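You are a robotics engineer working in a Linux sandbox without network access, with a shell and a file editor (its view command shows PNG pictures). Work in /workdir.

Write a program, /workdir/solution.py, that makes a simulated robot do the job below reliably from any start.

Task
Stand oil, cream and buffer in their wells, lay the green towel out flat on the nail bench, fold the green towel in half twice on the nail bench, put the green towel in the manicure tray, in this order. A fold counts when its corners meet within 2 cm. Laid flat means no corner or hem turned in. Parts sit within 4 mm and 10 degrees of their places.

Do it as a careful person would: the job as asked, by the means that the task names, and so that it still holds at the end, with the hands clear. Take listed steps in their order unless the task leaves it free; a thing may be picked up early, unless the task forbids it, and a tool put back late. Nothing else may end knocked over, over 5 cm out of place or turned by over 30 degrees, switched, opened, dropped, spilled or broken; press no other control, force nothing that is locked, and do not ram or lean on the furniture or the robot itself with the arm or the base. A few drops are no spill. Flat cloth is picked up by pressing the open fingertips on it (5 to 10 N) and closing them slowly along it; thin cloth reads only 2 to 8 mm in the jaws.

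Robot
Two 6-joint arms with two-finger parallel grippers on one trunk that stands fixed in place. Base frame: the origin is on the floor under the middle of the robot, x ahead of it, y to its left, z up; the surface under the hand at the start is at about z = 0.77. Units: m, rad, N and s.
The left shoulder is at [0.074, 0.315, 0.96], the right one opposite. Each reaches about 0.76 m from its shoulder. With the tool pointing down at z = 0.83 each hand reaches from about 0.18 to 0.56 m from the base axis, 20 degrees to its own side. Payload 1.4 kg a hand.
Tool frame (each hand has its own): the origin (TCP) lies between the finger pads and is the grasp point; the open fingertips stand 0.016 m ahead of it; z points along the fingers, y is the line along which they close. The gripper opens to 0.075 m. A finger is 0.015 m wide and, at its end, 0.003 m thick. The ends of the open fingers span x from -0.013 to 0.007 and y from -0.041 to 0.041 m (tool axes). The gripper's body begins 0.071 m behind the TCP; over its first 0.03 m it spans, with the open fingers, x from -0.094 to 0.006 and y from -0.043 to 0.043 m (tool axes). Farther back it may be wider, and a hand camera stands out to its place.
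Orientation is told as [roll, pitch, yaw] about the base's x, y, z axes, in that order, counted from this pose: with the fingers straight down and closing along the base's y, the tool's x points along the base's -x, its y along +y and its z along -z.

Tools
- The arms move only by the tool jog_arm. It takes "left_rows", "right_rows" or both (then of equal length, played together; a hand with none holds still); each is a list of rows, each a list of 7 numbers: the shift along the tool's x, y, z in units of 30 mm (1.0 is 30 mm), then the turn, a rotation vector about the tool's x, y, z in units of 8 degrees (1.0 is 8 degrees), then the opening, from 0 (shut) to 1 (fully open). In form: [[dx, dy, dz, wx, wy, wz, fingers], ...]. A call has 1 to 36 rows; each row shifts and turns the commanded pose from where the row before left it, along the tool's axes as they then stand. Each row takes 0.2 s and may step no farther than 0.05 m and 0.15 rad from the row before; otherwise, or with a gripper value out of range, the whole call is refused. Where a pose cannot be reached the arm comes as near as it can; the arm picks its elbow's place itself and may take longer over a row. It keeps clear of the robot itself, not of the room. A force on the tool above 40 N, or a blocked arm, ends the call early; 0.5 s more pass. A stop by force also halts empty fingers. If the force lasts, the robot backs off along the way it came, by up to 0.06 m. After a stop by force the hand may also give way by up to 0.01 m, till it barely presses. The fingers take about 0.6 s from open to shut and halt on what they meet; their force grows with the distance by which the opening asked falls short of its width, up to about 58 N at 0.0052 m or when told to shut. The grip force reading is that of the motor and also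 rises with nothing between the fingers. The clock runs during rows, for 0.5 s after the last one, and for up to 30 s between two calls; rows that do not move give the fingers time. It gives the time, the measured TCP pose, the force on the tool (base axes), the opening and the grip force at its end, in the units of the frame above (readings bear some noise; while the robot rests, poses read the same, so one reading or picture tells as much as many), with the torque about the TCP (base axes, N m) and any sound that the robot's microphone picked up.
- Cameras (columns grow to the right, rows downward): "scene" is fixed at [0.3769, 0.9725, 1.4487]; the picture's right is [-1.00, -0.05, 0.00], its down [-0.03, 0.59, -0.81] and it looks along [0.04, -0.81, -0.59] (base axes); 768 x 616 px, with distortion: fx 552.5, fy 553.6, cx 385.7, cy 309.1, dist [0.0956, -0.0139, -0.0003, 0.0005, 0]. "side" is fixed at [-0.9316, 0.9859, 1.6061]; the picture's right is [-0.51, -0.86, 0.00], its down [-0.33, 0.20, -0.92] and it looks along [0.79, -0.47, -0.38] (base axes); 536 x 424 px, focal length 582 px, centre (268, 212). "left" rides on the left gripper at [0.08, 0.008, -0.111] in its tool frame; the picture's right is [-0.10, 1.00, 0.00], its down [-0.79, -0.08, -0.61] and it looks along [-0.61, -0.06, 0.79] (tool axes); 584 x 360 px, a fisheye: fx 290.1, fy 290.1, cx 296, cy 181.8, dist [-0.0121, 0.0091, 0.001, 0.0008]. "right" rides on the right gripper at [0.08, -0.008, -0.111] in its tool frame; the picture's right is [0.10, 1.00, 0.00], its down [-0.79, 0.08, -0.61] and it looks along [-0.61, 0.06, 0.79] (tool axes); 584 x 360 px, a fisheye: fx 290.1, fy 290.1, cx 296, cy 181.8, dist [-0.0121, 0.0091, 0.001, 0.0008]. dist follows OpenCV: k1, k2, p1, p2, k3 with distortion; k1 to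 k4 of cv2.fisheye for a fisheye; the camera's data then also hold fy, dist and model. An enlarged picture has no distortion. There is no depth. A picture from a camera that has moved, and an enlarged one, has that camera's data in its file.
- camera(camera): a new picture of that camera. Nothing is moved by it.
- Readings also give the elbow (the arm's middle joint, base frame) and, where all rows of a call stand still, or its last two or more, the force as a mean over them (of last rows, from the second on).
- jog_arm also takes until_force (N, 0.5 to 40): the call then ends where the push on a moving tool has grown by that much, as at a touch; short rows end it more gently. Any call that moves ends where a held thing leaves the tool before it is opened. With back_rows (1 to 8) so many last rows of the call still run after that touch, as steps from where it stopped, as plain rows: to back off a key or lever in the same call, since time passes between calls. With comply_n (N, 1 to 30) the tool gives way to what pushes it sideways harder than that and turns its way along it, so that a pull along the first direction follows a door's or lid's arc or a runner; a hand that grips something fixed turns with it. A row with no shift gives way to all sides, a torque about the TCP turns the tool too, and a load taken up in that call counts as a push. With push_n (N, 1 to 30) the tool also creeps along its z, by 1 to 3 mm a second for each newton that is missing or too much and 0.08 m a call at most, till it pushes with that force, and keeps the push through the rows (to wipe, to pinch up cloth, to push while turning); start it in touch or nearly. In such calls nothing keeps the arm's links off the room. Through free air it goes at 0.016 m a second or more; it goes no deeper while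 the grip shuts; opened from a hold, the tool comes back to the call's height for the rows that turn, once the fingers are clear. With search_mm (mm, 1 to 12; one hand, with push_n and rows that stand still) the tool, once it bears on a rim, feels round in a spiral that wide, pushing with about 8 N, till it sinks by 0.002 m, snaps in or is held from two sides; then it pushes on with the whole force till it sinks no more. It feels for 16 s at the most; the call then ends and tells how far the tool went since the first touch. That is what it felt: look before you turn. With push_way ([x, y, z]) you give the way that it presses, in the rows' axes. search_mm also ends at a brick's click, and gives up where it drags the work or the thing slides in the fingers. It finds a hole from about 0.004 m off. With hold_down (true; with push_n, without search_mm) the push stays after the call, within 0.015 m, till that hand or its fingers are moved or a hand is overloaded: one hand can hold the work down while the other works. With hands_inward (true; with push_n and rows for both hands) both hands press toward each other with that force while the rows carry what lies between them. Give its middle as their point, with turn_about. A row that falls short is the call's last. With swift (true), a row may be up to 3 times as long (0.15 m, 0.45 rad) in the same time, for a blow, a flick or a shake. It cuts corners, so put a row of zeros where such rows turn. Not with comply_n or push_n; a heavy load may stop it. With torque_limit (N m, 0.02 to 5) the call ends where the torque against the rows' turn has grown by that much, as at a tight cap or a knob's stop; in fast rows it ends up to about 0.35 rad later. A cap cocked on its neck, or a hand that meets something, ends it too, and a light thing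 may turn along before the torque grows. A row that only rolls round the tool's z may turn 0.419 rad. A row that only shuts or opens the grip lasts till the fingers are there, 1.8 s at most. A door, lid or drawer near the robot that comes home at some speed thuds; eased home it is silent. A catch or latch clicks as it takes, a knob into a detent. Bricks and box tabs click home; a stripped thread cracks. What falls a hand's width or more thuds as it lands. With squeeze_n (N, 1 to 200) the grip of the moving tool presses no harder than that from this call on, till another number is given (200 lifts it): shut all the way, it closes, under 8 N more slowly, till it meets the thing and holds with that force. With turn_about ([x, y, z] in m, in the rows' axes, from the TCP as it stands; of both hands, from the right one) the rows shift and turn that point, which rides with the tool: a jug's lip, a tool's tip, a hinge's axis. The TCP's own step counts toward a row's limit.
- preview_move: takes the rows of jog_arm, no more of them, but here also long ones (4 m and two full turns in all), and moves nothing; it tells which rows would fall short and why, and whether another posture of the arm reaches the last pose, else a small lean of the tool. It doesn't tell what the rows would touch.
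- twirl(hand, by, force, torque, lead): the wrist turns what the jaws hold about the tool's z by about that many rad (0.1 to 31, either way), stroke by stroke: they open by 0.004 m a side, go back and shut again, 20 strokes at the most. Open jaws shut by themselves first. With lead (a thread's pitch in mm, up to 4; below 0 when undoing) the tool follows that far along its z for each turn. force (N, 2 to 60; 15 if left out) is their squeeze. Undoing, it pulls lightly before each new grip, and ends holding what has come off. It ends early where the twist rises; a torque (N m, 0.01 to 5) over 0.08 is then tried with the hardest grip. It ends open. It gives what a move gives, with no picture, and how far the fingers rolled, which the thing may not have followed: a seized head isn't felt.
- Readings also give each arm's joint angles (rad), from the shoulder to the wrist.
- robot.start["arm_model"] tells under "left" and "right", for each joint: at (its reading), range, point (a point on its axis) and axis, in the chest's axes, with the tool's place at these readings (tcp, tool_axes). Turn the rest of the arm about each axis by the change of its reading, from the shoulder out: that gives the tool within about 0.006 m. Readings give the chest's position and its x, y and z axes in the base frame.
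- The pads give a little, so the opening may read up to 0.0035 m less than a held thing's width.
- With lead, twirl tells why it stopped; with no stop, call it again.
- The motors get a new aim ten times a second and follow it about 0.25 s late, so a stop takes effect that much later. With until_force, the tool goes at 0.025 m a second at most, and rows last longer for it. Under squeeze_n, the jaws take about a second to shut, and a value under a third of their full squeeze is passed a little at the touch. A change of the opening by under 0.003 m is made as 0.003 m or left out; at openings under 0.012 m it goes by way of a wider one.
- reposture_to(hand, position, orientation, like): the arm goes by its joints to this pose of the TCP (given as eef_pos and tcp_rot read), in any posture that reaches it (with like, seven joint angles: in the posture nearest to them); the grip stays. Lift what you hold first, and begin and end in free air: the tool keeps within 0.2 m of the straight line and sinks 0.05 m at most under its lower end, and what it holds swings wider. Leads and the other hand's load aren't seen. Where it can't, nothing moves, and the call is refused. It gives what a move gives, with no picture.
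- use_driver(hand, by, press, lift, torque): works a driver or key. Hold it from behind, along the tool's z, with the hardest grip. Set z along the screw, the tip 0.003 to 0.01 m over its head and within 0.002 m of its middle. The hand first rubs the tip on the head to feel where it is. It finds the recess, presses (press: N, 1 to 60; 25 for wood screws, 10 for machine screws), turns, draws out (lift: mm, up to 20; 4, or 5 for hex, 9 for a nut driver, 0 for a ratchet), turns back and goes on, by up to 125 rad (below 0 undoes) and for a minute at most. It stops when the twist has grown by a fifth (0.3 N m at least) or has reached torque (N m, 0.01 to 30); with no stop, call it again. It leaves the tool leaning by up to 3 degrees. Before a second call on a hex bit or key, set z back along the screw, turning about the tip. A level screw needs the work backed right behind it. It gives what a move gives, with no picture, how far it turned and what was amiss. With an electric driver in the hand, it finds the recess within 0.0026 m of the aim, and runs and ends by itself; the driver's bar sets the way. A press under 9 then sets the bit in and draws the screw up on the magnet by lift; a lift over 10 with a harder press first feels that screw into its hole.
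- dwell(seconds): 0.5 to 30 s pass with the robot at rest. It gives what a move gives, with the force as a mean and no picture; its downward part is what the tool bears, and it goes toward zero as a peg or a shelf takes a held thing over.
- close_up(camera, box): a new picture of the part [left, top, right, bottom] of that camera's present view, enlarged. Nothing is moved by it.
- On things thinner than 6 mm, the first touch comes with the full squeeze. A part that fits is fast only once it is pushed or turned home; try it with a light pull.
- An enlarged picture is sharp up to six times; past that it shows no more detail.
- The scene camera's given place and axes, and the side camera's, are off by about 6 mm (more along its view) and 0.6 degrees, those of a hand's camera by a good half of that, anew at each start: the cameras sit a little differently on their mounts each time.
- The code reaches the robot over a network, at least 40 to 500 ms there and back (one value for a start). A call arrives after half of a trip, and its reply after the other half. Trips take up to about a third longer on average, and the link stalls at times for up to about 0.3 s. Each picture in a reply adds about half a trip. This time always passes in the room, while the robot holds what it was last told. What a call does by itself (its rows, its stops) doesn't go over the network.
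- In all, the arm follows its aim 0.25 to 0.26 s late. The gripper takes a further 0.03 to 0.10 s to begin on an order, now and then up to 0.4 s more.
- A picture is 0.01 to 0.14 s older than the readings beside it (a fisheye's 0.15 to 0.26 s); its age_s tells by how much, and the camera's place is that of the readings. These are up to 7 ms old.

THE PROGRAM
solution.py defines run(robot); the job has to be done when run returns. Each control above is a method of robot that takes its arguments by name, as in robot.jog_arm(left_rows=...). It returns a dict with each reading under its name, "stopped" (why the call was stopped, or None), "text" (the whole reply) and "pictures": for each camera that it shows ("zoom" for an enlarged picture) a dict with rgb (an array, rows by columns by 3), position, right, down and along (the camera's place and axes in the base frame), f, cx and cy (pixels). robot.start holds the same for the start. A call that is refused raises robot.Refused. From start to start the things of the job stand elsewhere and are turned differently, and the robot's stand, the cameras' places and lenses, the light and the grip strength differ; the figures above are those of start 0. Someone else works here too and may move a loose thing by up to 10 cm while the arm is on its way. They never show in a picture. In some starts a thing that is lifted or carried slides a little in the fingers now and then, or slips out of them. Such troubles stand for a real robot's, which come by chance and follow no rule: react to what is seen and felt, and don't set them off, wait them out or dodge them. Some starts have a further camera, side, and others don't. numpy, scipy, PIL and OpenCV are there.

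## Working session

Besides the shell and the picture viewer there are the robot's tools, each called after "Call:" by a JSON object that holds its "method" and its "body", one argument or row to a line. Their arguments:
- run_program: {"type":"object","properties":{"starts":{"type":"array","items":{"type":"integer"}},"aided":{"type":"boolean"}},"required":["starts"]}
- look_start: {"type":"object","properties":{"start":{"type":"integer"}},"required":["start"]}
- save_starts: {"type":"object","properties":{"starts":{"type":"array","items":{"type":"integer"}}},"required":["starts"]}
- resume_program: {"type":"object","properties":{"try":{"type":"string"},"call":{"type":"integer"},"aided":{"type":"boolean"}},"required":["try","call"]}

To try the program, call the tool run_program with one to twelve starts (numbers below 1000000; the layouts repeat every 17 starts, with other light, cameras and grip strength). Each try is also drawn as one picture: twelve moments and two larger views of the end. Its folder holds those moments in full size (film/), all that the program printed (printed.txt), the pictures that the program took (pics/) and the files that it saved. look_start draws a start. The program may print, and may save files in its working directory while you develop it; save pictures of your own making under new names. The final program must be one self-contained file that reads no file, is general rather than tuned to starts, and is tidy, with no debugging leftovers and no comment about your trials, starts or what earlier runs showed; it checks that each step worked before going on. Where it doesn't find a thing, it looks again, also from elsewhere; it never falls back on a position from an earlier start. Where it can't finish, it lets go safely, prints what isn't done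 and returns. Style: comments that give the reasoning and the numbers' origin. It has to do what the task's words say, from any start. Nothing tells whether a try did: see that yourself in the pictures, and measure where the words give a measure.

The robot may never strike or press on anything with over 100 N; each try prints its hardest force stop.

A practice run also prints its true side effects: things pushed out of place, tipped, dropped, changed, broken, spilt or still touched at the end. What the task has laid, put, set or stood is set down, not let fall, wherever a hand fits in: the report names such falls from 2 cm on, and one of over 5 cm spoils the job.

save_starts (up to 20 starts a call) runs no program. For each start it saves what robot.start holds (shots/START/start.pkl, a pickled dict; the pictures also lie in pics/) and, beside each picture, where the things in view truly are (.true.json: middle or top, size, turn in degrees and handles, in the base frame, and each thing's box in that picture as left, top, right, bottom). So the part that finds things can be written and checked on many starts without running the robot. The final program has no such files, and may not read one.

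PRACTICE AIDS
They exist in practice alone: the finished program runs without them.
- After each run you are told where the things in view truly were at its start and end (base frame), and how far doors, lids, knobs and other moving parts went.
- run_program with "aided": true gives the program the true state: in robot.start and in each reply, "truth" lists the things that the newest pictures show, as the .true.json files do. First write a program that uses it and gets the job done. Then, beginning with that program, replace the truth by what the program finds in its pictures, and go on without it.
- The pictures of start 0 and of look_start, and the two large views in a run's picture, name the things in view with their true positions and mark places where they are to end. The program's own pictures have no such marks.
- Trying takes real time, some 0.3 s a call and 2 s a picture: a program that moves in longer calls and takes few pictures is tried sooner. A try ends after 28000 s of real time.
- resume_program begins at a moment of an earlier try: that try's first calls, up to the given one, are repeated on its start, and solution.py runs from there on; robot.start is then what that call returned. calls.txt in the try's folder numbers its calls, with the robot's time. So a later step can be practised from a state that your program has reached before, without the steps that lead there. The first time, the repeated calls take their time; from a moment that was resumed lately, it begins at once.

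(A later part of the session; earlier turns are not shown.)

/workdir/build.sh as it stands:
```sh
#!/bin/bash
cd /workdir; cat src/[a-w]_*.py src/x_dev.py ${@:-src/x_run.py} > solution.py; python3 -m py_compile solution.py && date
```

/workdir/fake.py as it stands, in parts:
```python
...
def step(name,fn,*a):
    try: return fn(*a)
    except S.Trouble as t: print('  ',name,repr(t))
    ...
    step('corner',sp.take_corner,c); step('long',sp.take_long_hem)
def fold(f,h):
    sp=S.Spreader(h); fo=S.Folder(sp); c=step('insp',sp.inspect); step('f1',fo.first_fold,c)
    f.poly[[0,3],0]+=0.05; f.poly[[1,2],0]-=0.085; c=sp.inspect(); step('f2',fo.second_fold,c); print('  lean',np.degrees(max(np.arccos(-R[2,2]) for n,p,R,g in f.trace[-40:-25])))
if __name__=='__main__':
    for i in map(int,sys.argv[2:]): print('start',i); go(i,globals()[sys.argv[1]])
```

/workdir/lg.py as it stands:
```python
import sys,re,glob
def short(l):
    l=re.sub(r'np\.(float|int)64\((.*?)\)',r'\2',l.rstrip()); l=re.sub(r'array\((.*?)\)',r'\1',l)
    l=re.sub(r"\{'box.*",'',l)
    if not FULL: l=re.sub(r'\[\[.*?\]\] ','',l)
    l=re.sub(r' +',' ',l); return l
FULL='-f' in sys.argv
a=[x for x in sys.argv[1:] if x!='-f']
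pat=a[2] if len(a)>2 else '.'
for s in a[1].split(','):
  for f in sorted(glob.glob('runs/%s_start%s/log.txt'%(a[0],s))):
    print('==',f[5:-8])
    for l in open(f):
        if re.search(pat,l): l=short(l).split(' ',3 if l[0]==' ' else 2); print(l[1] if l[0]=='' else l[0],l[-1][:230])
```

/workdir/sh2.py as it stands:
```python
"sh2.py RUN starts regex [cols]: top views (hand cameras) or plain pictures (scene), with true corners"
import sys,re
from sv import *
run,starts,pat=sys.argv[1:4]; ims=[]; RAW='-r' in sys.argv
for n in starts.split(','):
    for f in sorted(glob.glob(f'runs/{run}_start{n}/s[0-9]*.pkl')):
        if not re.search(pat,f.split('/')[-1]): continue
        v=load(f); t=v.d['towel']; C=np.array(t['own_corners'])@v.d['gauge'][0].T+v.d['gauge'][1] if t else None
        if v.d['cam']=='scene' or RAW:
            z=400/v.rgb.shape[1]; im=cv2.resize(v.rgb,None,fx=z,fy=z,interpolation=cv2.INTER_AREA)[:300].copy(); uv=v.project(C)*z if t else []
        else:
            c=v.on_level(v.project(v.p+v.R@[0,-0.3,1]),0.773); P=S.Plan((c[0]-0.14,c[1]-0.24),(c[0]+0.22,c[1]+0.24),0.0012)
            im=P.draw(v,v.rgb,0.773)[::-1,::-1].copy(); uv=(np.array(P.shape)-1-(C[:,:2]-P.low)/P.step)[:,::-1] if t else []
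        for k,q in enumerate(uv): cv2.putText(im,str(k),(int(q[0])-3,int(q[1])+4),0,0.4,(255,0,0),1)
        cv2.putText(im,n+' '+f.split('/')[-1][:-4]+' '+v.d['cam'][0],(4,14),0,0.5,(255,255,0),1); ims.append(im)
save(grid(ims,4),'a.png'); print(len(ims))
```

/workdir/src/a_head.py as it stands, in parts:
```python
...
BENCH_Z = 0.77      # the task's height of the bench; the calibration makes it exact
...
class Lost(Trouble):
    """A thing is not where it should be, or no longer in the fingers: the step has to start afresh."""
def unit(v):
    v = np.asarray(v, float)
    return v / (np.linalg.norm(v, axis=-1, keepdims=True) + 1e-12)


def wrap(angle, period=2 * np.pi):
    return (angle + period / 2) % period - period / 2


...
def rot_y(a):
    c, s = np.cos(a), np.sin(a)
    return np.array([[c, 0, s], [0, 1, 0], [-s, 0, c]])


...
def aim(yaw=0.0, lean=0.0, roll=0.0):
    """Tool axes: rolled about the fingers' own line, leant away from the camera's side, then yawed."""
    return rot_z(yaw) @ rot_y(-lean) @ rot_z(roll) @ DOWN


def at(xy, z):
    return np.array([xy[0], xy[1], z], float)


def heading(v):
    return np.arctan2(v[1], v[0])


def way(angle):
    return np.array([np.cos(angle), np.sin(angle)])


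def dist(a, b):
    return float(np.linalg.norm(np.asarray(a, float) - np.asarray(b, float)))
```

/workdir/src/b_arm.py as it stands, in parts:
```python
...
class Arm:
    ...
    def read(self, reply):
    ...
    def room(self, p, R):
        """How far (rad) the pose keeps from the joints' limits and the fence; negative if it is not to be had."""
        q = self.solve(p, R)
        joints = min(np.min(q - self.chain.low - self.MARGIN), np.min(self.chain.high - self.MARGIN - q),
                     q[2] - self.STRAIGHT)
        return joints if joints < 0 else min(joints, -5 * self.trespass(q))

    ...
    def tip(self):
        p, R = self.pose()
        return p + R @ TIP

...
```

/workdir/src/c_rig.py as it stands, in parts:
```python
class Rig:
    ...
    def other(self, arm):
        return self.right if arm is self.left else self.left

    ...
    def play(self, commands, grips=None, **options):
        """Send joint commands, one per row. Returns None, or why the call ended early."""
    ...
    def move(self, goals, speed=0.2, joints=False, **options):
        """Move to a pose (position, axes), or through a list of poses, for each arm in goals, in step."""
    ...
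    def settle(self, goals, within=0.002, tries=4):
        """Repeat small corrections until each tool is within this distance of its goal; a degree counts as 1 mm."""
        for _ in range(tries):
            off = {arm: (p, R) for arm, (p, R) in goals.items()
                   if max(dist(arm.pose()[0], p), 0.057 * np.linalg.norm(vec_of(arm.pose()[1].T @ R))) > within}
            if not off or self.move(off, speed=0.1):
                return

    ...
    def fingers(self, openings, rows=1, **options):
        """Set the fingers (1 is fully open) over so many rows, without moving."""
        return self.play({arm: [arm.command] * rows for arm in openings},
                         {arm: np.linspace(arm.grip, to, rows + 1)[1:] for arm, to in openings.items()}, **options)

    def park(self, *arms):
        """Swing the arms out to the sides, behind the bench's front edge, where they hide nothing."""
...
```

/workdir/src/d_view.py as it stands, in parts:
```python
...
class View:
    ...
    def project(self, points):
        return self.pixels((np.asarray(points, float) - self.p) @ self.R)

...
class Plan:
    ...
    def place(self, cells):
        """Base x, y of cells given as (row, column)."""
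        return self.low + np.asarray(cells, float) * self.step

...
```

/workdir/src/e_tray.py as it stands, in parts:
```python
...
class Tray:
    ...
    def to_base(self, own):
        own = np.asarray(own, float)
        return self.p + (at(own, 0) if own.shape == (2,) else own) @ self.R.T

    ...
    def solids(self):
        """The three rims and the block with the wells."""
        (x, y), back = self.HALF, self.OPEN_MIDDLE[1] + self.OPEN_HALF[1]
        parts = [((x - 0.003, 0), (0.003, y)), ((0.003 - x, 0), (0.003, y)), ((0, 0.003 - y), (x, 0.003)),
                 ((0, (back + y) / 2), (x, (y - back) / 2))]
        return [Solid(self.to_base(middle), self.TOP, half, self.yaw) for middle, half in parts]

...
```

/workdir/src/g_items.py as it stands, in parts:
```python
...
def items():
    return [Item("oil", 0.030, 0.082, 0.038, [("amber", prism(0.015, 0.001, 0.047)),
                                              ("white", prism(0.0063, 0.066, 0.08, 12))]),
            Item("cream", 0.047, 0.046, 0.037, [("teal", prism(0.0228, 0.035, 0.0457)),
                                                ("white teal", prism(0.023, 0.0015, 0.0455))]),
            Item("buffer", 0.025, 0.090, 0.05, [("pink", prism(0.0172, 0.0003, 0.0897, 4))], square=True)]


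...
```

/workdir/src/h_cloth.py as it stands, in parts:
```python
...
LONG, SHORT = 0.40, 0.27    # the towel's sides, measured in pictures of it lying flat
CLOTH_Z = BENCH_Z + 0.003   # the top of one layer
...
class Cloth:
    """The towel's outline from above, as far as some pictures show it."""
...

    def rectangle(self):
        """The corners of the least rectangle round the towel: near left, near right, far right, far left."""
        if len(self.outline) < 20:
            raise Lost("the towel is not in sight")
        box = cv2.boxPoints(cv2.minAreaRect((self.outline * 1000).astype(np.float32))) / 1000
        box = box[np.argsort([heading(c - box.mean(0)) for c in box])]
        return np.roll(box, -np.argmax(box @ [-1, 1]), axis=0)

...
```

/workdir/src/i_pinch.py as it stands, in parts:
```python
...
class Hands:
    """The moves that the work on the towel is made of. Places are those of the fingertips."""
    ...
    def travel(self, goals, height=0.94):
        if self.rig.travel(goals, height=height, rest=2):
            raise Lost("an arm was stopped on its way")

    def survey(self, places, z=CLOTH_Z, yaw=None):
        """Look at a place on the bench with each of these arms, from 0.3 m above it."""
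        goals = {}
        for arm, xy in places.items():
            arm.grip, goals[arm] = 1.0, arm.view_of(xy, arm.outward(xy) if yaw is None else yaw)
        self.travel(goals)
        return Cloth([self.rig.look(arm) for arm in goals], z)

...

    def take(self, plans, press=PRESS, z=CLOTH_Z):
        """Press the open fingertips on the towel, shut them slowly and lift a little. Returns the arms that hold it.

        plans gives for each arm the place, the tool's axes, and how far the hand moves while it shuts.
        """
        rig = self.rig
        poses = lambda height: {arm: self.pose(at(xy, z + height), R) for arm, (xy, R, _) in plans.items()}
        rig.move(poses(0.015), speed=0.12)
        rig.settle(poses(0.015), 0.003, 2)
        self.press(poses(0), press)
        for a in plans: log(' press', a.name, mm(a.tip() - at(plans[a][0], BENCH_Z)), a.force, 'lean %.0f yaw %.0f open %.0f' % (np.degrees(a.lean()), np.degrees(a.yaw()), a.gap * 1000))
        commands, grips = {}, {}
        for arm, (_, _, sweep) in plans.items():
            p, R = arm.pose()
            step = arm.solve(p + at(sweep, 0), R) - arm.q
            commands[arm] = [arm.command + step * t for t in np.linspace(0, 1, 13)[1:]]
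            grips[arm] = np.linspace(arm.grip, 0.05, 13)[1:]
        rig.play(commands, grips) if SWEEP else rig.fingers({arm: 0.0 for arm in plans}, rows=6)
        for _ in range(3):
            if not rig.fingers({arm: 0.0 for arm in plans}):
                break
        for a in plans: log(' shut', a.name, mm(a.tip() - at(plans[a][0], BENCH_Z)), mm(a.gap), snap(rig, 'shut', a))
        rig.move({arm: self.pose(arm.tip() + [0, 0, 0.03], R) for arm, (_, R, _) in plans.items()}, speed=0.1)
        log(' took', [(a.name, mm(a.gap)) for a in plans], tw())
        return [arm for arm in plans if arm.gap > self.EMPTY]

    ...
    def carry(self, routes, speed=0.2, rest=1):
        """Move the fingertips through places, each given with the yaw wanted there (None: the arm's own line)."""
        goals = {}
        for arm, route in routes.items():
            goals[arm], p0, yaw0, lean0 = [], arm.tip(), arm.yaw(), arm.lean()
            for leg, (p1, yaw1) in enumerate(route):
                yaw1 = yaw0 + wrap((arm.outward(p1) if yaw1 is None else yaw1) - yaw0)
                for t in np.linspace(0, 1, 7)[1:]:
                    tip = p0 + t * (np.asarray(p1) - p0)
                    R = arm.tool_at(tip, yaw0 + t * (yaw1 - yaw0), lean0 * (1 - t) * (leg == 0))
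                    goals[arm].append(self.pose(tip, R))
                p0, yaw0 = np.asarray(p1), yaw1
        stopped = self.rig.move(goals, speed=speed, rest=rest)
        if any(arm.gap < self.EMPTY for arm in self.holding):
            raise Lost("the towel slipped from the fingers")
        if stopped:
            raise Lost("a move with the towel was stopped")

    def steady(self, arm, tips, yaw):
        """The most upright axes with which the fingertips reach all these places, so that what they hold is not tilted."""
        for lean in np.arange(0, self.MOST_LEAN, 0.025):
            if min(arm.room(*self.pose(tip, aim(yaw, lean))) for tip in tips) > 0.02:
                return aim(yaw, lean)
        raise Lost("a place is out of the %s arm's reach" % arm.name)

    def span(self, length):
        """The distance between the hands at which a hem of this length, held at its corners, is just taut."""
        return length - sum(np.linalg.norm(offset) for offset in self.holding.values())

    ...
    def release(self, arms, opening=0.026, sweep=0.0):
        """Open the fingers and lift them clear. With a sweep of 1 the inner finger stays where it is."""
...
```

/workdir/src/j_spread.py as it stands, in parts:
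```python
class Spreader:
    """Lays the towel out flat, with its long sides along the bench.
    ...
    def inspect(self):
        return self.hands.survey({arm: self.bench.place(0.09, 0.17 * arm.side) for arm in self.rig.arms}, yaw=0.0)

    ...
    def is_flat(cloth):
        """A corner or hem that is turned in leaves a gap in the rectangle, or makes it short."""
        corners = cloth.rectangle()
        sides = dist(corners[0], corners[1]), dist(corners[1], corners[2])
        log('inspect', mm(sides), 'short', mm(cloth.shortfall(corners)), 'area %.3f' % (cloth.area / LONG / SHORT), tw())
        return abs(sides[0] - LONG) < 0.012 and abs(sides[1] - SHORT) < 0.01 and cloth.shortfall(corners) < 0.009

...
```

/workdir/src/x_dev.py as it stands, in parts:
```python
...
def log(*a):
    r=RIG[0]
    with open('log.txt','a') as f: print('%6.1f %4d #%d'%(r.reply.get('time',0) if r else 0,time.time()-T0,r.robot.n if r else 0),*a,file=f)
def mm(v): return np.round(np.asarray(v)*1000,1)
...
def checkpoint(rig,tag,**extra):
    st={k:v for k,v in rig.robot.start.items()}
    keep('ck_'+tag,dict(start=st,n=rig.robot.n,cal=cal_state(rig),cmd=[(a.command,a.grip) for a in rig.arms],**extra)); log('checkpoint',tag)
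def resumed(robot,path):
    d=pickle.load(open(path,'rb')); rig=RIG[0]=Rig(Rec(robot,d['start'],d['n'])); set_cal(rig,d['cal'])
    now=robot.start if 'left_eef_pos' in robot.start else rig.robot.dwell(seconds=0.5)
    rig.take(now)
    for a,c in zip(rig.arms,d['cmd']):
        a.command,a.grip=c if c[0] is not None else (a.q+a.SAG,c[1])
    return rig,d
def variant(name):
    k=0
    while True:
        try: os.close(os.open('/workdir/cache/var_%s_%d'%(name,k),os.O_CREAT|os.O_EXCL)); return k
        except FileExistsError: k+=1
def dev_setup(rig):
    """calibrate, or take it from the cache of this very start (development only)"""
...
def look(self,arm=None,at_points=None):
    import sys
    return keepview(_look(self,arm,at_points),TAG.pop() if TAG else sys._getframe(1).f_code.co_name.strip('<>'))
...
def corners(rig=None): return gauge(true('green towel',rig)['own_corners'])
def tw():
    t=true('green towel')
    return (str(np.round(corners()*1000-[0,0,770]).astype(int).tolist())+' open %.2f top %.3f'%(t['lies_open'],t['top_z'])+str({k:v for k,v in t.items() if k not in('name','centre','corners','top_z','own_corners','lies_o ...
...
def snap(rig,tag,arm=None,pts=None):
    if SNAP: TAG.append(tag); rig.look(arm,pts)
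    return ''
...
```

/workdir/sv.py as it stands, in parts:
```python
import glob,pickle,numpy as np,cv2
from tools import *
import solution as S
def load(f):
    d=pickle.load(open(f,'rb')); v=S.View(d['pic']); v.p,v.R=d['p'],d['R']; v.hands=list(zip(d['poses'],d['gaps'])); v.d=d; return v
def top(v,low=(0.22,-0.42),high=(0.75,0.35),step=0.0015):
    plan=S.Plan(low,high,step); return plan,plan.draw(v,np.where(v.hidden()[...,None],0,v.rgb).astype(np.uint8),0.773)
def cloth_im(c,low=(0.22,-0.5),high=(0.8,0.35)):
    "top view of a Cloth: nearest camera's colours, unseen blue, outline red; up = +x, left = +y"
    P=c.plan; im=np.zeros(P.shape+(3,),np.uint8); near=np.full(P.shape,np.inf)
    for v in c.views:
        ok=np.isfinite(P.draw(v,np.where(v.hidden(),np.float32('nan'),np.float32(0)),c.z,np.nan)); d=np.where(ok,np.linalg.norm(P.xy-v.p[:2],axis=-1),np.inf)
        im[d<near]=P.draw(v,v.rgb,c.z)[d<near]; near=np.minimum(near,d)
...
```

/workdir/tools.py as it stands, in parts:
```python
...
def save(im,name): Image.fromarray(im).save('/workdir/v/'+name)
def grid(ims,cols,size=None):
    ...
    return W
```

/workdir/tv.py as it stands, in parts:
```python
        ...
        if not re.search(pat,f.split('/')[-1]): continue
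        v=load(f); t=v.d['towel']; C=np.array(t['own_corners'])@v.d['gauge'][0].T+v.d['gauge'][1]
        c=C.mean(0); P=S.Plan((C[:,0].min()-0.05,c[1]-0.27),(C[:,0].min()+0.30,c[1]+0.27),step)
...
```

```bash
cd /workdir; cp src/k_fold.py v/k_fold_zlay.py
python3 - <<'E'
import re
p='src/h_cloth.py'; s=open(p).read()
s=s.replace('''    def rectangle(self):''','''    def chord(self, xy, direction, band):
        """The middle and the length of the towel along a line, from the outline within a band on either side of it."""
        along, aside = ((self.outline - xy) @ np.c_[direction, way(heading(direction) + np.pi / 2)]).T
        ends = [along[(abs(aside) < band) & (along * sign > 0.03)] for sign in (-1, 1)]
        if min(len(end) for end in ends) < 8:
            raise Lost("the towel is not where it was expected")
        low, high = (np.median(end) for end in ends)
        return xy + direction * (low + high) / 2, high - low

    def rectangle(self):''')
open(p,'w').write(s)
p='src/i_pinch.py'; s=open(p).read()
a=s.index("            commands[arm] = [arm.command + step * t for t in np.linspace(0, 1, 13)[1:]]"); b=s.index("        for a in plans: log(' shut'")
s=s[:a]+'''            commands[arm] = [arm.command + step * t for t in shares]
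            grips[arm] = arm.grip * (1 - shares)
        stopped = rig.play(commands, grips)
        for _ in range(3):
            stopped = stopped and rig.fingers({arm: 0.0 for arm in plans})
'''+s[b:]
s=s.replace('''        commands, grips = {}, {}
        for arm, (_, _, sweep) in plans.items():''','''        commands, grips, shares = {}, {}, np.minimum(np.arange(1, 13) / 10, 1)
        for arm, (_, _, sweep) in plans.items():''')
s=s.replace("rig.move({arm: self.pose(arm.tip() + [0, 0, 0.03], R) for","rig.move({arm: self.pose(arm.tip() + [0, 0, 0.025], R) for")
s=s.replace("rig.settle(poses(0.015), 0.003, 2)","rig.settle(poses(0.015), within, 2)").replace("def take(self, plans, press=PRESS, z=CLOTH_Z):","def take(self, plans, press=PRESS, z=CLOTH_Z, within=0.003):")
s=s.replace('''    def span(self, length):''','''    def slanted(self, arm, tip, R, least=0.0):
        """The tool's pose with the fingertips at a place, tilted outward from these axes as little as the arm needs."""
        for tilt in np.arange(least, 1.2, 0.02):
            pose = self.pose(tip, rot_y(-tilt) @ R)
            if arm.room(*pose) > 0.02:
                return pose
        raise Lost("a place is out of the %s arm's reach" % arm.name)

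    def span(self, length):''')
s=s.replace('''        stopped = self.rig.move(goals, speed=speed, rest=rest)
        if any''','''        self.convey(goals, speed, rest)

    def convey(self, goals, speed, rest=1):
        """Move through poses with the towel in the fingers."""
        stopped = self.rig.move(goals, speed=speed, rest=rest)
        if any''')
open(p,'w').write(s)
E
cat > src/k_fold.py <<'E'


class Folder:
    """Folds the flat towel twice and puts it in the tray.

    A pinch leaves a ripple that would spoil the corners' meeting, so the towel is pinched on the line of the fold.
    Lifted, its halves hang side by side with their corners free, and they are drawn down onto the bench together.
    """

    INSET = 0.03    # how far from the short hems the first fold is pinched

    def __init__(self, spreader):
        self.spreader, self.hands, self.rig, self.bench = spreader, spreader.hands, spreader.rig, spreader.bench

    @staticmethod
    def axes(cloth):
        """The middle of the towel's rectangle, the way of its longer sides (to the left), and its length and width."""
        a, b, c, _ = corners = cloth.rectangle()
        long, short = sorted([a - b, c - b], key=np.linalg.norm, reverse=True)
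        return corners.mean(0), unit(long) * np.sign(long[1]), np.linalg.norm(long), np.linalg.norm(short)

    @staticmethod
    def descent(end, pull, depth):
        """The fingertips' way down to an end with a towel that hangs so deep below them.

        It is shallow while the hems touch, so that both halves trail and neither can splay forward.
        """
        run = depth + 0.06
        return [at(end - back * pull, BENCH_Z + h) for back, h in (
            (run, depth + 0.025), (run - 0.01, depth + 0.01), (run - 0.08, depth - 0.025), (0.03, 0.035), (0, 0.012))]

    def hover(self, places, opening, height=0.05):
        """Bring the open fingers over places, each given with the tool's axes, and see the towel from there."""
        for arm in places:
            arm.grip = opening / 0.075
        self.hands.travel({arm: self.hands.slanted(arm, at(xy, BENCH_Z + height), R) for arm, (xy, R) in places.items()}, 0.9)

    def lift(self, places, layers):
        hands = self.hands
        hands.holding = {arm: np.zeros(2) for arm in hands.take({arm: (xy, R, (0, 0)) for arm, (xy, R) in places.items()},
                                                                z=BENCH_Z + 0.003 * layers, within=0.0015)}
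        if len(hands.holding) < len(places):
            raise Lost("the towel does not come up in the fingers")

    def first_fold(self, cloth, inward=False, bias=0.0):
        """Long hem onto long hem, with both hands."""
        hands, rig = self.hands, self.rig
        middle, along, _, _ = self.axes(cloth)
        ahead = way(heading(along) - np.pi / 2)
        places = {}
        for arm in rig.arms:
            xy = middle + arm.side * along * (LONG / 2 - self.INSET)
            places[arm] = xy, hands.steady(arm, [at(xy, BENCH_Z + h) for h in (-0.01, 0.03)], heading(-arm.side * along))
        self.hover(places, hands.OPENING)
        for arm, (xy, R) in places.items():
            centre, width = Cloth([rig.look(arm)]).chord(xy, ahead, 0.018)
            C = corners(); ends = C[np.argsort(C[:, 1] * arm.side)[2:], :2]  #DEV
            log(' centre', arm.name, mm(centre - xy), mm(width), 'true', mm(np.dot(ends.mean(0) - centre, ahead)), mm(dist(*ends)))
            places[arm] = centre + bias * ahead, R
        self.lift(places, 1)
        span, depth = dist(*(xy for xy, _ in places.values())), SHORT / 2 - hands.OPENING / 2
        pull, u, tilt = (-ahead, 0.045, 0.35) if inward else (ahead, 0.135, 0.0)
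        routes = {}
        for arm, (xy, R) in places.items():
            end = self.bench.place(u, 0)[:2] + arm.side * along * span / 2
            routes[arm] = [hands.slanted(arm, at(xy, BENCH_Z + 0.09), R)] + [
                hands.slanted(arm, tip, R, tilt) for tip in self.descent(end, pull, depth)]
        hands.convey({arm: route[:2] for arm, route in routes.items()}, 0.12, rest=3)
        log(' hangs', [mm(a.gap) for a in rig.arms], [mm(a.tip()) for a in rig.arms], tw(), snap(rig, 'hang', None, [self.bench.place(u, v, h) for u in (-0.1, 0.3) for v in (-0.2, 0.2) for h in (0, 0.15)]), snap(rig, 'hang', rig.left))
        hands.convey({arm: route[2:] for arm, route in routes.items()}, 0.1)
        log(' down', [mm(a.tip()) for a in rig.arms], tw(), snap(rig, 'down', rig.left))
        hands.release(rig.arms, 0.04)
        return self.spreader.inspect()

    def second_fold(self, cloth, opening=0.06, bias=0.0):
        """Short hem onto short hem, with the hand that has the middle of the bench on its own side."""
        hands, rig = self.hands, self.rig
        arm = rig.left if self.bench.middle > -0.03 else rig.right
        middle, along, _, _ = self.axes(cloth)
        # It hangs on the arm's own side, where the hand can stay most upright, and is drawn toward the other.
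        route = self.descent(self.bench.place(0.09, -0.1 * arm.side)[:2], -arm.side * along, LONG / 2 - opening / 2)
        route = [at(middle, BENCH_Z + 0.1)] + route
        R = hands.steady(arm, [at(middle, BENCH_Z)] + route, heading(along) - np.pi / 2)
        rig.park(rig.other(arm))
        self.hover({arm: (middle, R)}, opening)
        centre, length = Cloth([rig.look(arm)], CLOTH_Z + 0.003).chord(middle, along, 0.05)
        log(' centre', arm.name, mm(centre - middle), mm(length), 'true', mm(np.dot(corners()[:, :2].mean(0) - centre, along)))
        self.lift({arm: (centre - bias * arm.side * along, R)}, 2)
        hands.convey({arm: [hands.pose(tip, R) for tip in route[:2]]}, 0.12, rest=4)
        log(' hangs', mm(arm.gap), mm(arm.tip()), tw(), snap(rig, 'hang', None, [at(middle + [a, b], BENCH_Z + h) for a in (-0.12, 0.12) for b in (-0.2, 0.2) for h in (0, 0.26)]))
        hands.convey({arm: [hands.pose(tip, R) for tip in route[2:]]}, 0.1)
        log(' down', mm(arm.tip()), tw(), snap(rig, 'down', arm))
        hands.release([arm], 0.04)
        return hands.survey({arm: route[-1][:2] + 0.08 * arm.side * along}, z=CLOTH_Z + 0.006, yaw=0.0)

    def into_tray(self, cloth, tray, opening=0.06):
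        """Pinch up a ridge along the packet, which keeps it level, and set it down in the tray's open part."""
        hands, rig, arm = self.hands, self.rig, self.rig.left
        middle, along, _, _ = self.axes(cloth)
        goal, high = tray.to_base(tray.OPEN_MIDDLE)[:2], BENCH_Z + 0.07
        take, put = heading(-along), wrap(tray.yaw + 1.0, np.pi) - 1.0
        # It turns over the free bench, and then enters the tray sideways, past the things in the wells.
        stops = [(at(middle, BENCH_Z), take), (at(middle, high), take),
                 (np.array([goal[0], self.bench.middle + 0.08, high]), put), (at(goal, high), put),
                 (at(goal, tray.FLOOR + 0.014), put)]
        lean = max(np.arccos(-hands.steady(arm, [tip], yaw)[2, 2]) for tip, yaw in stops)
        rig.park(rig.right)
        self.hover({arm: (middle, aim(take, lean))}, opening)
        self.lift({arm: (middle, aim(take, lean))}, 4)
        route = [hands.pose(tip, aim(yaw, lean)) for tip, yaw in stops]
        hands.convey({arm: route[1:3]}, 0.1)
        log(' carried', mm(arm.gap), mm(arm.tip()), tw(), snap(rig, 'carry', None, [arm.tip() + [a, b, h] for a in (-0.12, 0.12) for b in (-0.15, 0.15) for h in (-0.07, 0.05)]))
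        hands.convey({arm: route[3:]}, 0.1)
        log(' down', mm(arm.tip()), tw())
        hands.release([arm], opening)
        return hands.survey({arm: goal}, z=tray.FLOOR + 0.009)
E
cat > src/x_f1.py <<'E'

def pairs():
    C=corners(); return 'pairs '+' '.join('%d%d:%s'%(a,b,np.round(1000*(C[a]-C[b])).astype(int).tolist()) for a,b in ((0,3),(1,2),(0,1),(3,2)) if dist(C[a],C[b])<0.15)+' max %.0f'%(1000*max(dist(a,b) for a in C for b in C))
def resume_towel(robot,path):
    rig,d=resumed(robot,path); tray,bench=dev_setup(rig)
    hands=Hands(rig,bench,tray.solids()+[bench.extractor]); return rig,tray,bench,hands,Spreader(hands)
@guarded
def run(robot):
    global SNAP
    SNAP=True; k=variant('f20')
    rig,tray,bench,hands,sp=resume_towel(robot,'/workdir/runs/018_start12/ck_laid3.pkl')
    log('variant',k)
    fo=Folder(sp)
    cloth=sp.inspect()
    cloth=fo.first_fold(cloth,inward=k==1); sp.is_flat(cloth); log(pairs())
    checkpoint(rig,'fold1')
    cloth=fo.second_fold(cloth); sp.is_flat(cloth); log(pairs())
    checkpoint(rig,'fold2')
    if k==0: cloth=fo.into_tray(cloth,tray); sp.is_flat(cloth); log(pairs())
E
python3 - <<'E'
p='/workdir/fake.py'; s=open(p).read()
a=s.index('def fold(f,h):'); b=s.index("if __name__")
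s=s[:a]+'''def fold(f,h):
    sp=S.Spreader(h); fo=S.Folder(sp); c=step('insp',sp.inspect); lean=lambda a,b: round(np.degrees(max(np.arccos(-R[2,2]) for n,p,R,g in f.trace[a:b] if g<0.01)))if any(g<0.01 for n,p,R,g in f.trace[a:b]) else None
    a=len(f.trace); step('f1',fo.first_fold,c); b=len(f.trace)
    f.poly[[1,2],0]-=0.135; c=sp.inspect(); step('f2',fo.second_fold,c); d=len(f.trace)
    f.poly[[0,1],1]+=0.07 if h.bench.middle>-0.03 else 0.13; f.poly[[2,3],1]-=0.13 if h.bench.middle>-0.03 else 0.07; c=sp.inspect(); step('tray',fo.into_tray,c,f.tray)
    print('  lean',lean(a,b),lean(b,d),lean(d,None))
'''+s[b:]
open(p,'w').write(s)
E
./build.sh src/x_f1.py; time python3 fake.py fold 12 3 10 0 1; grep -E "centre|press" /tmp/fk/log.txt | cut -c1-150
```

```text
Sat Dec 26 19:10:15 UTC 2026
start 12
  lean 0 15 3
 clear (np.float64(0.04734002337396359), 'left', (np.float64(0.13), np.float64(0.18), np.float64(0.09))) time 94
start 3
  lean 9 4 23
 clear (np.float64(0.04599462699326551), 'left', (np.float64(0.13), np.float64(0.25), np.float64(0.09))) time 96
start 10
  lean 24 16 29
 clear (np.float64(0.029271684666629178), 'left', (np.float64(0.15), np.float64(0.18), np.float64(0.02))) time 95
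start 0
  lean 0 0 2
 clear (np.float64(0.04699860141928229), 'right', (np.float64(0.16), np.float64(-0.17), np.float64(0.02))) time 93
start 1
  lean 0 0 23
 clear (np.float64(0.04532106923285406), 'left', (np.float64(0.19), np.float64(0.35), np.float64(0.08))) time 96
   8.0    8 #5  centre left [-0.8  0. ] 270.0 true -68.0 113.4
   8.0    8 #6  centre right [-0.8  0. ] 270.0 true -42.5 249.4
  12.5    8 #9  press left [0. 0. 3.] [0 0 0] lean 0 yaw -90 open 48
  12.5    8 #9  press right [ 0. -0.  3.] [0 0 0] lean 0 yaw -270 open 48
  39.1    9 #24  centre right [0. 0.] 393.0 true -325.0
  43.6    9 #27  press right [ 0. -0.  3.] [0 0 0] lean 0 yaw -0 open 60
  76.1    9 #43  press left [0. 0. 3.] [0 0 0] lean 23 yaw -90 open 60
real	0m10.674s
user	0m9.927s
sys	0m0.950s
```

Call:
{"method": "resume_program", "body": {
  "try": "018_start12",
  "call": 130,
  "aided": true
}}

```text
start 12: the program ran to its end; ended at 418 s after 57 calls; force stops 0; side effects: none; picture: runs/020_start12/film.png
truly, at the start (base frame, m): manicure tray middle [0.517, 0.395, 0.781], turned -90.0 degrees; cuticle oil middle [0.457, 0.32, 0.817], turned -80.0 degrees; hand cream middle [0.472, 0.465, 0.799], turned -105.0 degrees; nail buffer middle [0.442, 0.39, 0.821], turned -78.0 degrees; green towel middle [0.471, -0.302, 0.796], its own corners [[0.513, -0.245, 0.773], [0.363, -0.262, 0.773], [0.385, -0.25, 0.81], [0.585, -0.409, 0.791]], 24% lying open; nail bench top [0.572, 0.065, 0.77], turned -90.0 degrees; manicure tray top [0.487, 0.395, 0.776], turned -90.0 degrees
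truly, at the end (base frame, m): manicure tray middle [0.517, 0.395, 0.781], turned -90.0 degrees; cuticle oil middle [0.435, 0.373, 0.791], turned -171.0 degrees; hand cream middle [0.472, 0.465, 0.799], turned -105.0 degrees; nail buffer middle [0.42, 0.469, 0.788], turned -15.0 degrees; green towel middle [0.47, 0.3, 0.794], its own corners [[0.394, 0.42, 0.825], [0.425, 0.186, 0.772], [0.418, 0.223, 0.773], [0.403, 0.41, 0.8]], 34% lying open; nail bench top [0.572, 0.065, 0.77], turned -90.0 degrees; manicure tray top [0.487, 0.395, 0.776], turned -90.0 degrees; make-up mirror switch middle [0.693, 0.415, 0.811], turned to -18.0 degrees (shut -18.0, open 18.0); make-up mirror middle [0.732, 0.505, 0.995], turned -90.0 degrees; pink t-shirt middle [0.509, -0.559, 0.803], its own corners (two of the hem, then the upper outer ends) [[0.5, -0.479, 0.771], [0.51, -0.551, 0.771], [0.409, -0.607, 0.771], [0.581, -0.503, 0.771]], the middle of its top edge [0.484, -0.644, 0.775], 20% lying open; blank swatch middle [0.452, -0.785, 0.777], turned -90.0 degrees; make-up mirror cord middle [0.845, 0.457, 0.788]; remover dispenser middle [0.842, 0.245, 0.817], turned -90.0 degrees; make-up mirror plug middle [0.89, 0.425, 0.875], turned -90.0 degrees; dust extractor switch middle [0.581, -0.44, 0.799], turned to -18.0 degrees (shut -18.0, open 18.0)
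truly, parts that move: dust extractor drawer slides from 0 (shut) to 160 (open) mm: -0 at the start, -0 to -0 on the way, -0 at the end; dust extractor switch turns from -18 (shut) to 18 (open) degrees: -18 at the start, -18 to -18 on the way, -18 at the end; make-up mirror switch turns from -18 (shut) to 18 (open) degrees: -18 at the start, -18 to -18 on the way, -18 at the end; nail cupboard right door turns from 0 (shut) to 100 (open) degrees: 0 at the start, 0 to 0 on the way, 0 at the end
```

Call:
{"method": "resume_program", "body": {
  "try": "018_start12",
  "call": 130,
  "aided": true
}}

```text
start 12: the program ran to its end; ended at 374 s after 44 calls; force stops 0; side effects: none; picture: runs/021_start12/film.png
truly, at the start (base frame, m): manicure tray middle [0.517, 0.395, 0.781], turned -90.0 degrees; cuticle oil middle [0.457, 0.32, 0.817], turned -80.0 degrees; hand cream middle [0.472, 0.465, 0.799], turned -105.0 degrees; nail buffer middle [0.442, 0.39, 0.821], turned -78.0 degrees; green towel middle [0.471, -0.302, 0.796], its own corners [[0.513, -0.245, 0.773], [0.363, -0.262, 0.773], [0.385, -0.25, 0.81], [0.585, -0.409, 0.791]], 24% lying open; nail bench top [0.572, 0.065, 0.77], turned -90.0 degrees; manicure tray top [0.487, 0.395, 0.776], turned -90.0 degrees
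truly, at the end (base frame, m): manicure tray middle [0.517, 0.395, 0.781], turned -90.0 degrees; cuticle oil middle [0.457, 0.32, 0.817], turned -80.0 degrees; hand cream middle [0.472, 0.465, 0.799], turned -105.0 degrees; nail buffer middle [0.442, 0.39, 0.821], turned -78.0 degrees; green towel middle [0.446, 0.018, 0.782], its own corners [[0.489, 0.133, 0.777], [0.498, 0.13, 0.773], [0.538, 0.085, 0.779], [0.486, 0.129, 0.784]], 30% lying open; nail bench top [0.572, 0.065, 0.77], turned -90.0 degrees; manicure tray top [0.487, 0.395, 0.776], turned -90.0 degrees; pink t-shirt middle [0.509, -0.559, 0.803], its own corners (two of the hem, then the upper outer ends) [[0.5, -0.479, 0.771], [0.51, -0.551, 0.771], [0.409, -0.607, 0.771], [0.581, -0.503, 0.771]], the middle of its top edge [0.484, -0.644, 0.775], 20% lying open; blank swatch middle [0.452, -0.785, 0.777], turned -90.0 degrees; dust extractor switch middle [0.581, -0.44, 0.799], turned to -18.0 degrees (shut -18.0, open 18.0)
truly, parts that move: dust extractor drawer slides from 0 (shut) to 160 (open) mm: -0 at the start, -0 to -0 on the way, -0 at the end; dust extractor switch turns from -18 (shut) to 18 (open) degrees: -18 at the start, -18 to -18 on the way, -18 at the end; make-up mirror switch turns from -18 (shut) to 18 (open) degrees: -18 at the start, -18 to -18 on the way, -18 at the end; nail cupboard right door turns from 0 (shut) to 100 (open) degrees: 0 at the start, 0 to 0 on the way, 0 at the end
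```

```bash
cd /workdir; ls runs | tail -3
```

```text
019_start12
020_start12
021_start12
```

```bash
cd /workdir; python3 lg.py 020 12 . -f; python3 lg.py 021 12 . -f; ls -la --time-style=full-iso runs/02[01]_start12/{solution.py,log.txt,s001*}; python3 sh2.py 020 12 . -r
```

```text
== 020_start12
299.6 #130 cached
299.6 #130 bench edge -4.4 middle -37.0 mirror -3.9 gauge -0.1
299.6 #130 variant 0
306.2 #135 centre left [-3.7 -0. ] 273.1 true 2.2 272.4
306.2 #136 centre right [-7.7 -0.1] 261.8 true 7.0 264.1
314.3 #141 press left [ 0.3 0.2 -0.7] [ 0.5 -0.7 9.1] lean 0 yaw -89 open 48
314.3 #141 press right [ 2.1 -0.8 -2.4] [0.2 1. 5.9] lean 1 yaw -270 open 48
322.7 #143 shut left [ 1.1 0.3 -1. ] 4.5
322.7 #144 shut right [ 1.6 -0.7 -3.1] 5.9
324.9 #145 took [('left', 4.5), ('right', 5.6)] [[380, 240, 3], [383, -171, 3], [614, -167, 3], [615, 246, 3]] open 0.89 top 0.808
328.5 #148 hangs [4.5, 5.6] [[312.4, 197. , 908.6], [ 316.2, -142.6, 909.2]] [[296, 230, 19], [305, -180, 23], [311, -176, 24], [303, 230, 20]] open 0.11 top 0.929
332.9 #150 down [[486.6, 198.8, 786.5], [ 492.5, -137.9, 788.6]] [[378, 230, 12], [392, -181, 12], [398, -180, 6], [381, 232, 6]] open 0.47 top 0.809
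341.7 #155 inspect [415.5 157.2] short 23.8 area 0.521 [[380, 231, 12], [391, -180, 12], [397, -180, 6], [383, 232, 6]] open 0.49 top 0.806
341.7 #155 pairs 03:[-3, -1, 6] 12:[-6, 0, 6] max 412
341.7 #155 checkpoint fold1
348.9 #158 centre left [-0. 2.3] 421.4 true -0.6
354.3 #161 press left [0.1 0.3 4.2] [ 0.2 -0.5 7.9] lean 11 yaw 1 open 60
359.0 #163 shut left [ 3.5 -3. 4.1] 8.7
360.9 #164 took [('left', 7.8)] [[378, 202, 12], [400, -162, 12], [405, -162, 6], [382, 207, 9]] open 0.43 top 0.821
364.4 #166 hangs 7.8 [438. 160.9 967. ] [[357, 158, 25], [402, 123, 5], [405, 130, 3], [376, 162, 3]] open 0.09 top 0.992
368.8 #168 down [447. -67. 791.6] [[354, 104, 11], [410, 90, 2], [400, 121, 3], [373, 124, 9]] open 0.27 top 0.819
374.9 #172 inspect [221.4 163.3] short 15.4 area 0.288 [[354, 107, 11], [409, 90, 2], [401, 121, 3], [373, 126, 9]] open 0.29 top 0.801
374.9 #172 pairs 03:[-19, -19, 2] 12:[8, -31, -1] 01:[-55, 17, 9] 32:[-28, 5, 6] max 58
374.9 #172 checkpoint fold2
386.6 #177 press left [ 2.5 -1.4 11.8] [ 1.8 -1.2 6. ] lean 1 yaw -88 open 60
396.3 #179 shut left [ 4.7 -2.2 11. ] 8.1
398.0 #180 took [('left', 8.1)] [[366, 76, 19], [411, 91, 2], [400, 120, 3], [379, 107, 22]] open 0.24 top 0.826
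400.4 #182 carried 8.1 [485.6 107.5 836.1] [[437, 148, 3], [411, 93, 2], [400, 123, 3], [435, 186, 4]] open 0.24 top 0.854
405.1 #183 down [489.9 396.6 799.6] [[413, 404, 59], [424, 187, 2], [417, 224, 3], [417, 401, 32]] open 0.32 top 0.839
417.7 #187 inspect [363.6 145.2] short 46.2 area 0.368 [[394, 421, 55], [424, 187, 2], [417, 224, 3], [403, 411, 30]] open 0.34 top 0.842
417.7 #187 pairs 03:[-9, 10, 25] 12:[7, -37, -1] max 242
417.7 #187 end
== 021_start12
299.6 #130 cached
299.6 #130 bench edge -4.4 middle -37.0 mirror -3.9 gauge -0.1
299.6 #130 variant 1
306.2 #135 centre left [-3.7 -0. ] 273.1 true 2.2 272.4
306.2 #136 centre right [-7.4 -0.1] 262.4 true 6.6 264.1
315.4 #142 press left [ 1.3 1.1 -0.3] [-0.8 0. 7.5] lean 1 yaw -89 open 48
315.4 #142 press right [ 0.4 -0.6 -3.3] [3.4 1.6 8.9] lean 0 yaw -270 open 48
323.6 #144 shut left [ 2.2 2.2 -0.9] 5.3
323.6 #145 shut right [ 0.8 -1.4 -3.7] 5.3
325.8 #146 took [('left', 5.3), ('right', 5.0)] [[379, 241, 3], [382, -171, 3], [614, -167, 3], [615, 246, 3]] open 0.89 top 0.808
328.8 #149 hangs [5.0, 5.0] [[563.1, 201.2, 904.1], [ 566.1, -137.3, 901.7]] [[559, 235, 12], [567, -171, 12], [573, -169, 14], [565, 236, 14]] open 0.12 top 0.920
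332.6 #151 down [[399.7, 198.5, 785.6], [ 401.6, -141.2, 784.8]] [[513, 236, 3], [519, -178, 3], [527, -175, 7], [521, 238, 7]] open 0.50 top 0.803
341.2 #156 inspect [420. 146.8] short 11.1 area 0.531 [[513, 236, 3], [519, -178, 3], [527, -175, 7], [521, 238, 7]] open 0.52 top 0.795
341.2 #156 pairs 03:[-8, -2, -4] 12:[-8, -3, -4] max 416
341.2 #156 checkpoint fold1
348.6 #159 centre left [-0. 1.6] 431.6 true 0.0
354.9 #163 press left [ 1.9 -0.7 4.6] [ 2. -1.7 6.7] lean 12 yaw 1 open 60
358.3 #165 shut left [ 5.6 -4.5 5.3] 8.7
359.9 #166 took [('left', 7.6)] [[505, 213, 3], [522, -150, 3], [529, -145, 4], [509, 209, 7]] open 0.43 top 0.825
363.5 #168 hangs 7.6 [441. 160.3 961.5] [[499, 162, 4], [509, 155, 4], [529, 160, 27], [491, 184, 10]] open 0.09 top 0.982
367.9 #170 down [448.8 -68.8 794.2] [[488, 129, 7], [497, 126, 3], [536, 81, 9], [485, 124, 14]] open 0.28 top 0.818
374.0 #174 inspect [223.5 180. ] short 33.0 area 0.300 [[488, 134, 7], [497, 131, 3], [537, 86, 9], [485, 130, 14]] open 0.30 top 0.800
374.0 #174 pairs 03:[3, 4, -7] 12:[-40, 45, -6] 01:[-9, 3, 4] 32:[-52, 44, 5] max 69
374.0 #174 checkpoint fold2
374.0 #174 end
-rw-r--r-- 1 agent agent   2911 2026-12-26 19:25:04.017473201 +0000 runs/020_start12/log.txt
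-rw-r--r-- 1 agent agent 632467 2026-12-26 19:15:11.485900519 +0000 runs/020_start12/s001_survey.pkl
-rw-r--r-- 1 agent agent 102608 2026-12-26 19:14:55.929632987 +0000 runs/020_start12/solution.py
-rw-r--r-- 1 agent agent   2176 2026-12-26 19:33:56.123484165 +0000 runs/021_start12/log.txt
-rw-r--r-- 1 agent agent 632467 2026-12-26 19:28:48.859524799 +0000 runs/021_start12/s001_survey.pkl
-rw-r--r-- 1 agent agent 102608 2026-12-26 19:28:37.990896654 +0000 runs/021_start12/solution.py
19
```

View /workdir/v/a.png

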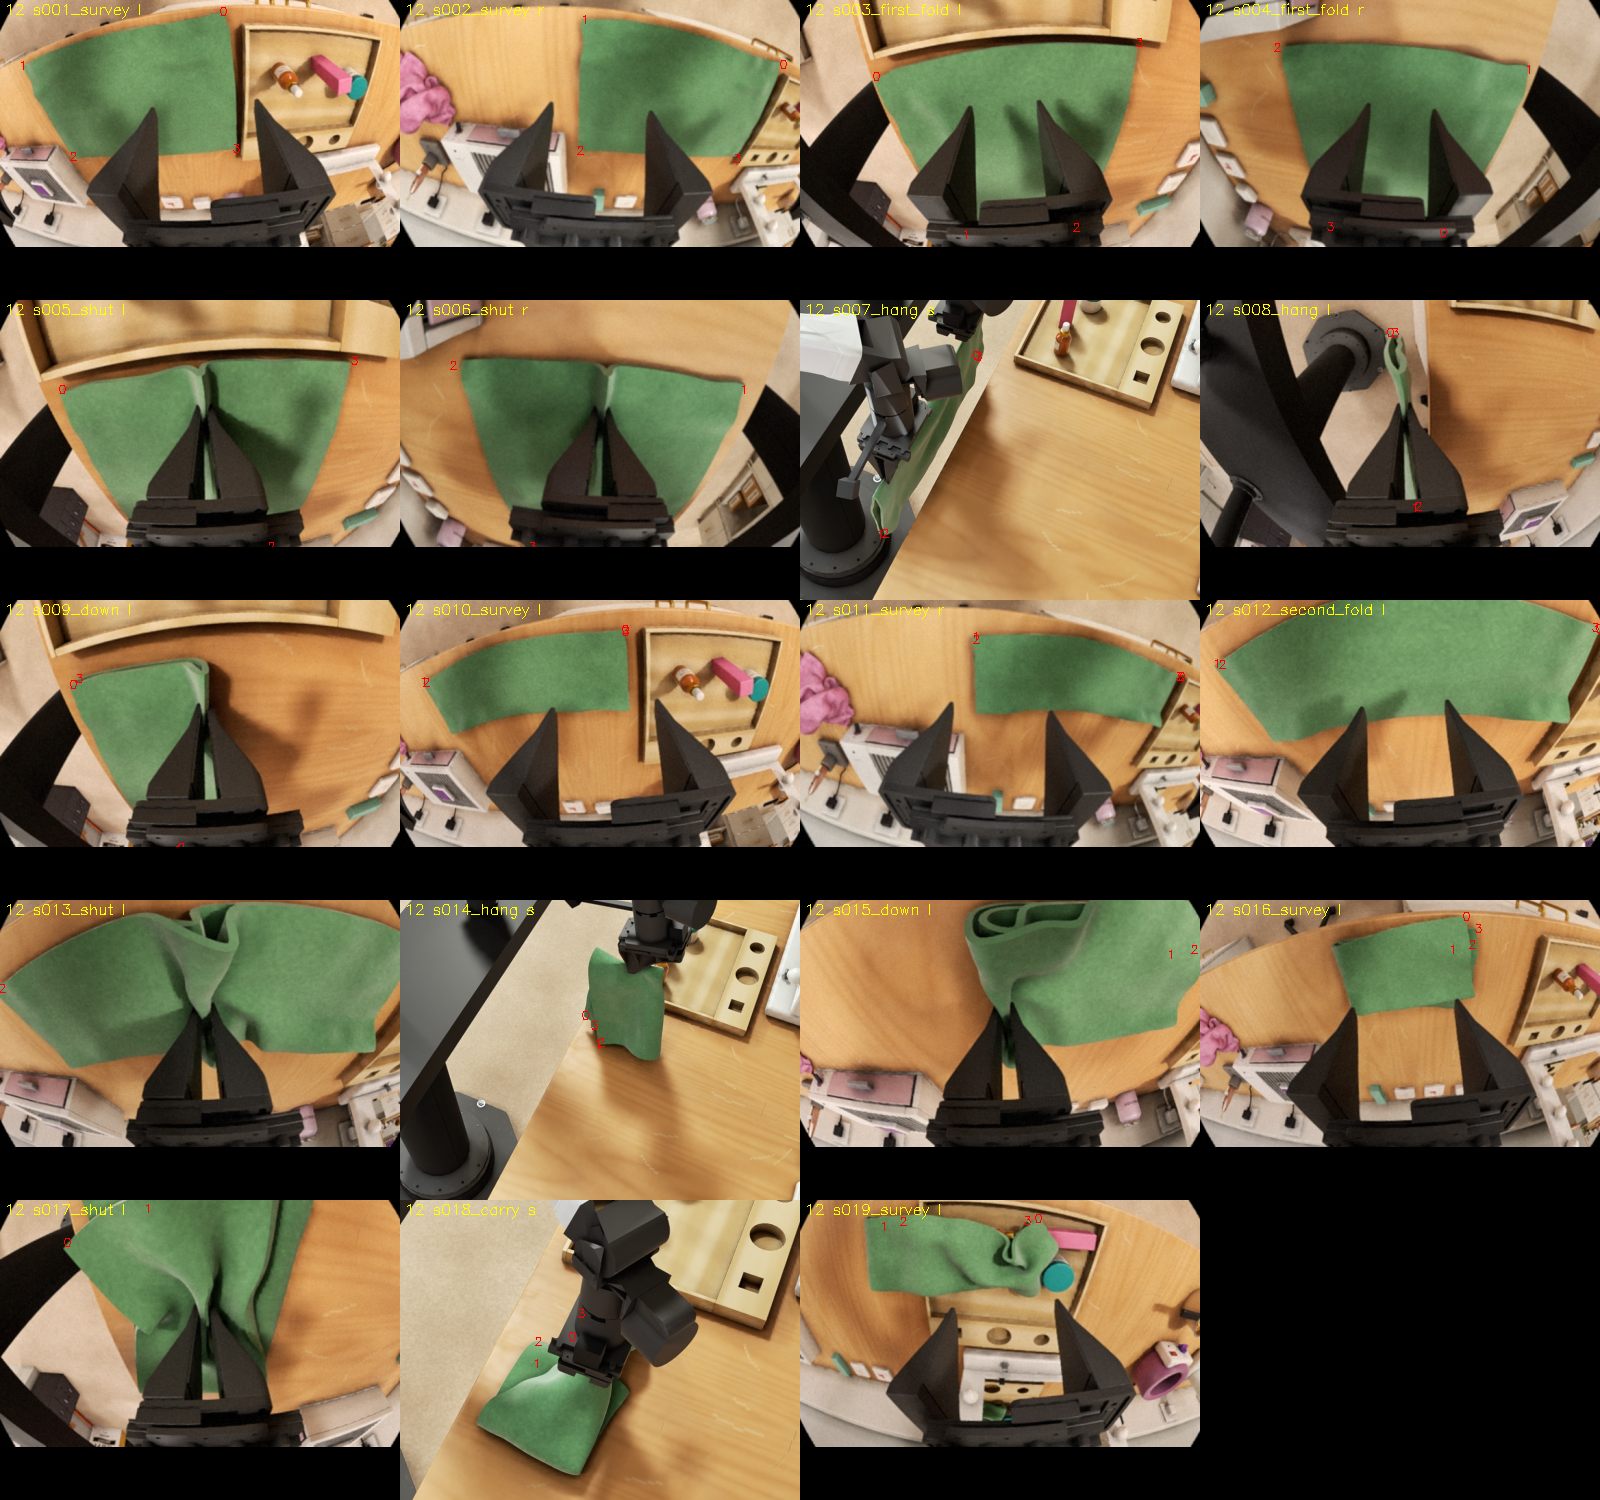

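```bash
cd /workdir; cat > big.py <<'E'
"big.py cols width file...: raw pictures, larger"
import sys
from sv import *
ims=[]; W=int(sys.argv[2])
for pat in sys.argv[3:]:
  for f in sorted(glob.glob('runs/'+pat+'*.pkl')):
    v=load(f); t=v.d['towel']; z=W/v.rgb.shape[1]; im=cv2.resize(v.rgb,None,fx=z,fy=z,interpolation=cv2.INTER_AREA if z<1 else cv2.INTER_CUBIC)
    if t:
        C=np.array(t['own_corners'])@v.d['gauge'][0].T+v.d['gauge'][1]
        for k,q in enumerate(v.project(C)*z): cv2.putText(im,str(k),(int(q[0])-3,int(q[1])+4),0,0.4,(255,0,0),1)
    cv2.putText(im,f[5:-4],(4,14),0,0.45,(255,255,0),1); ims.append(im[:int(W*0.85)])
save(grid(ims,int(sys.argv[1])),'a.png'); print(len(ims))
E
ls runs/021_start12 | grep pkl | tr '\n' ' '; python3 big.py 3 530 020_start12/s013 020_start12/s014 020_start12/s015 021_start12/s013 021_start12/s014 021_start12/s015 021_start12/s016 021_start12/s012 021_start12/s009
```

```text
ck_fold1.pkl ck_fold2.pkl s001_survey.pkl s002_survey.pkl s003_first_fold.pkl s004_first_fold.pkl s005_shut.pkl s006_shut.pkl s007_hang.pkl s008_hang.pkl s009_down.pkl s010_survey.pkl s011_survey.pkl s012_second_fold.pkl s013_shut.pkl s014_hang.pkl s015_down.pkl s016_survey.pkl 9
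```

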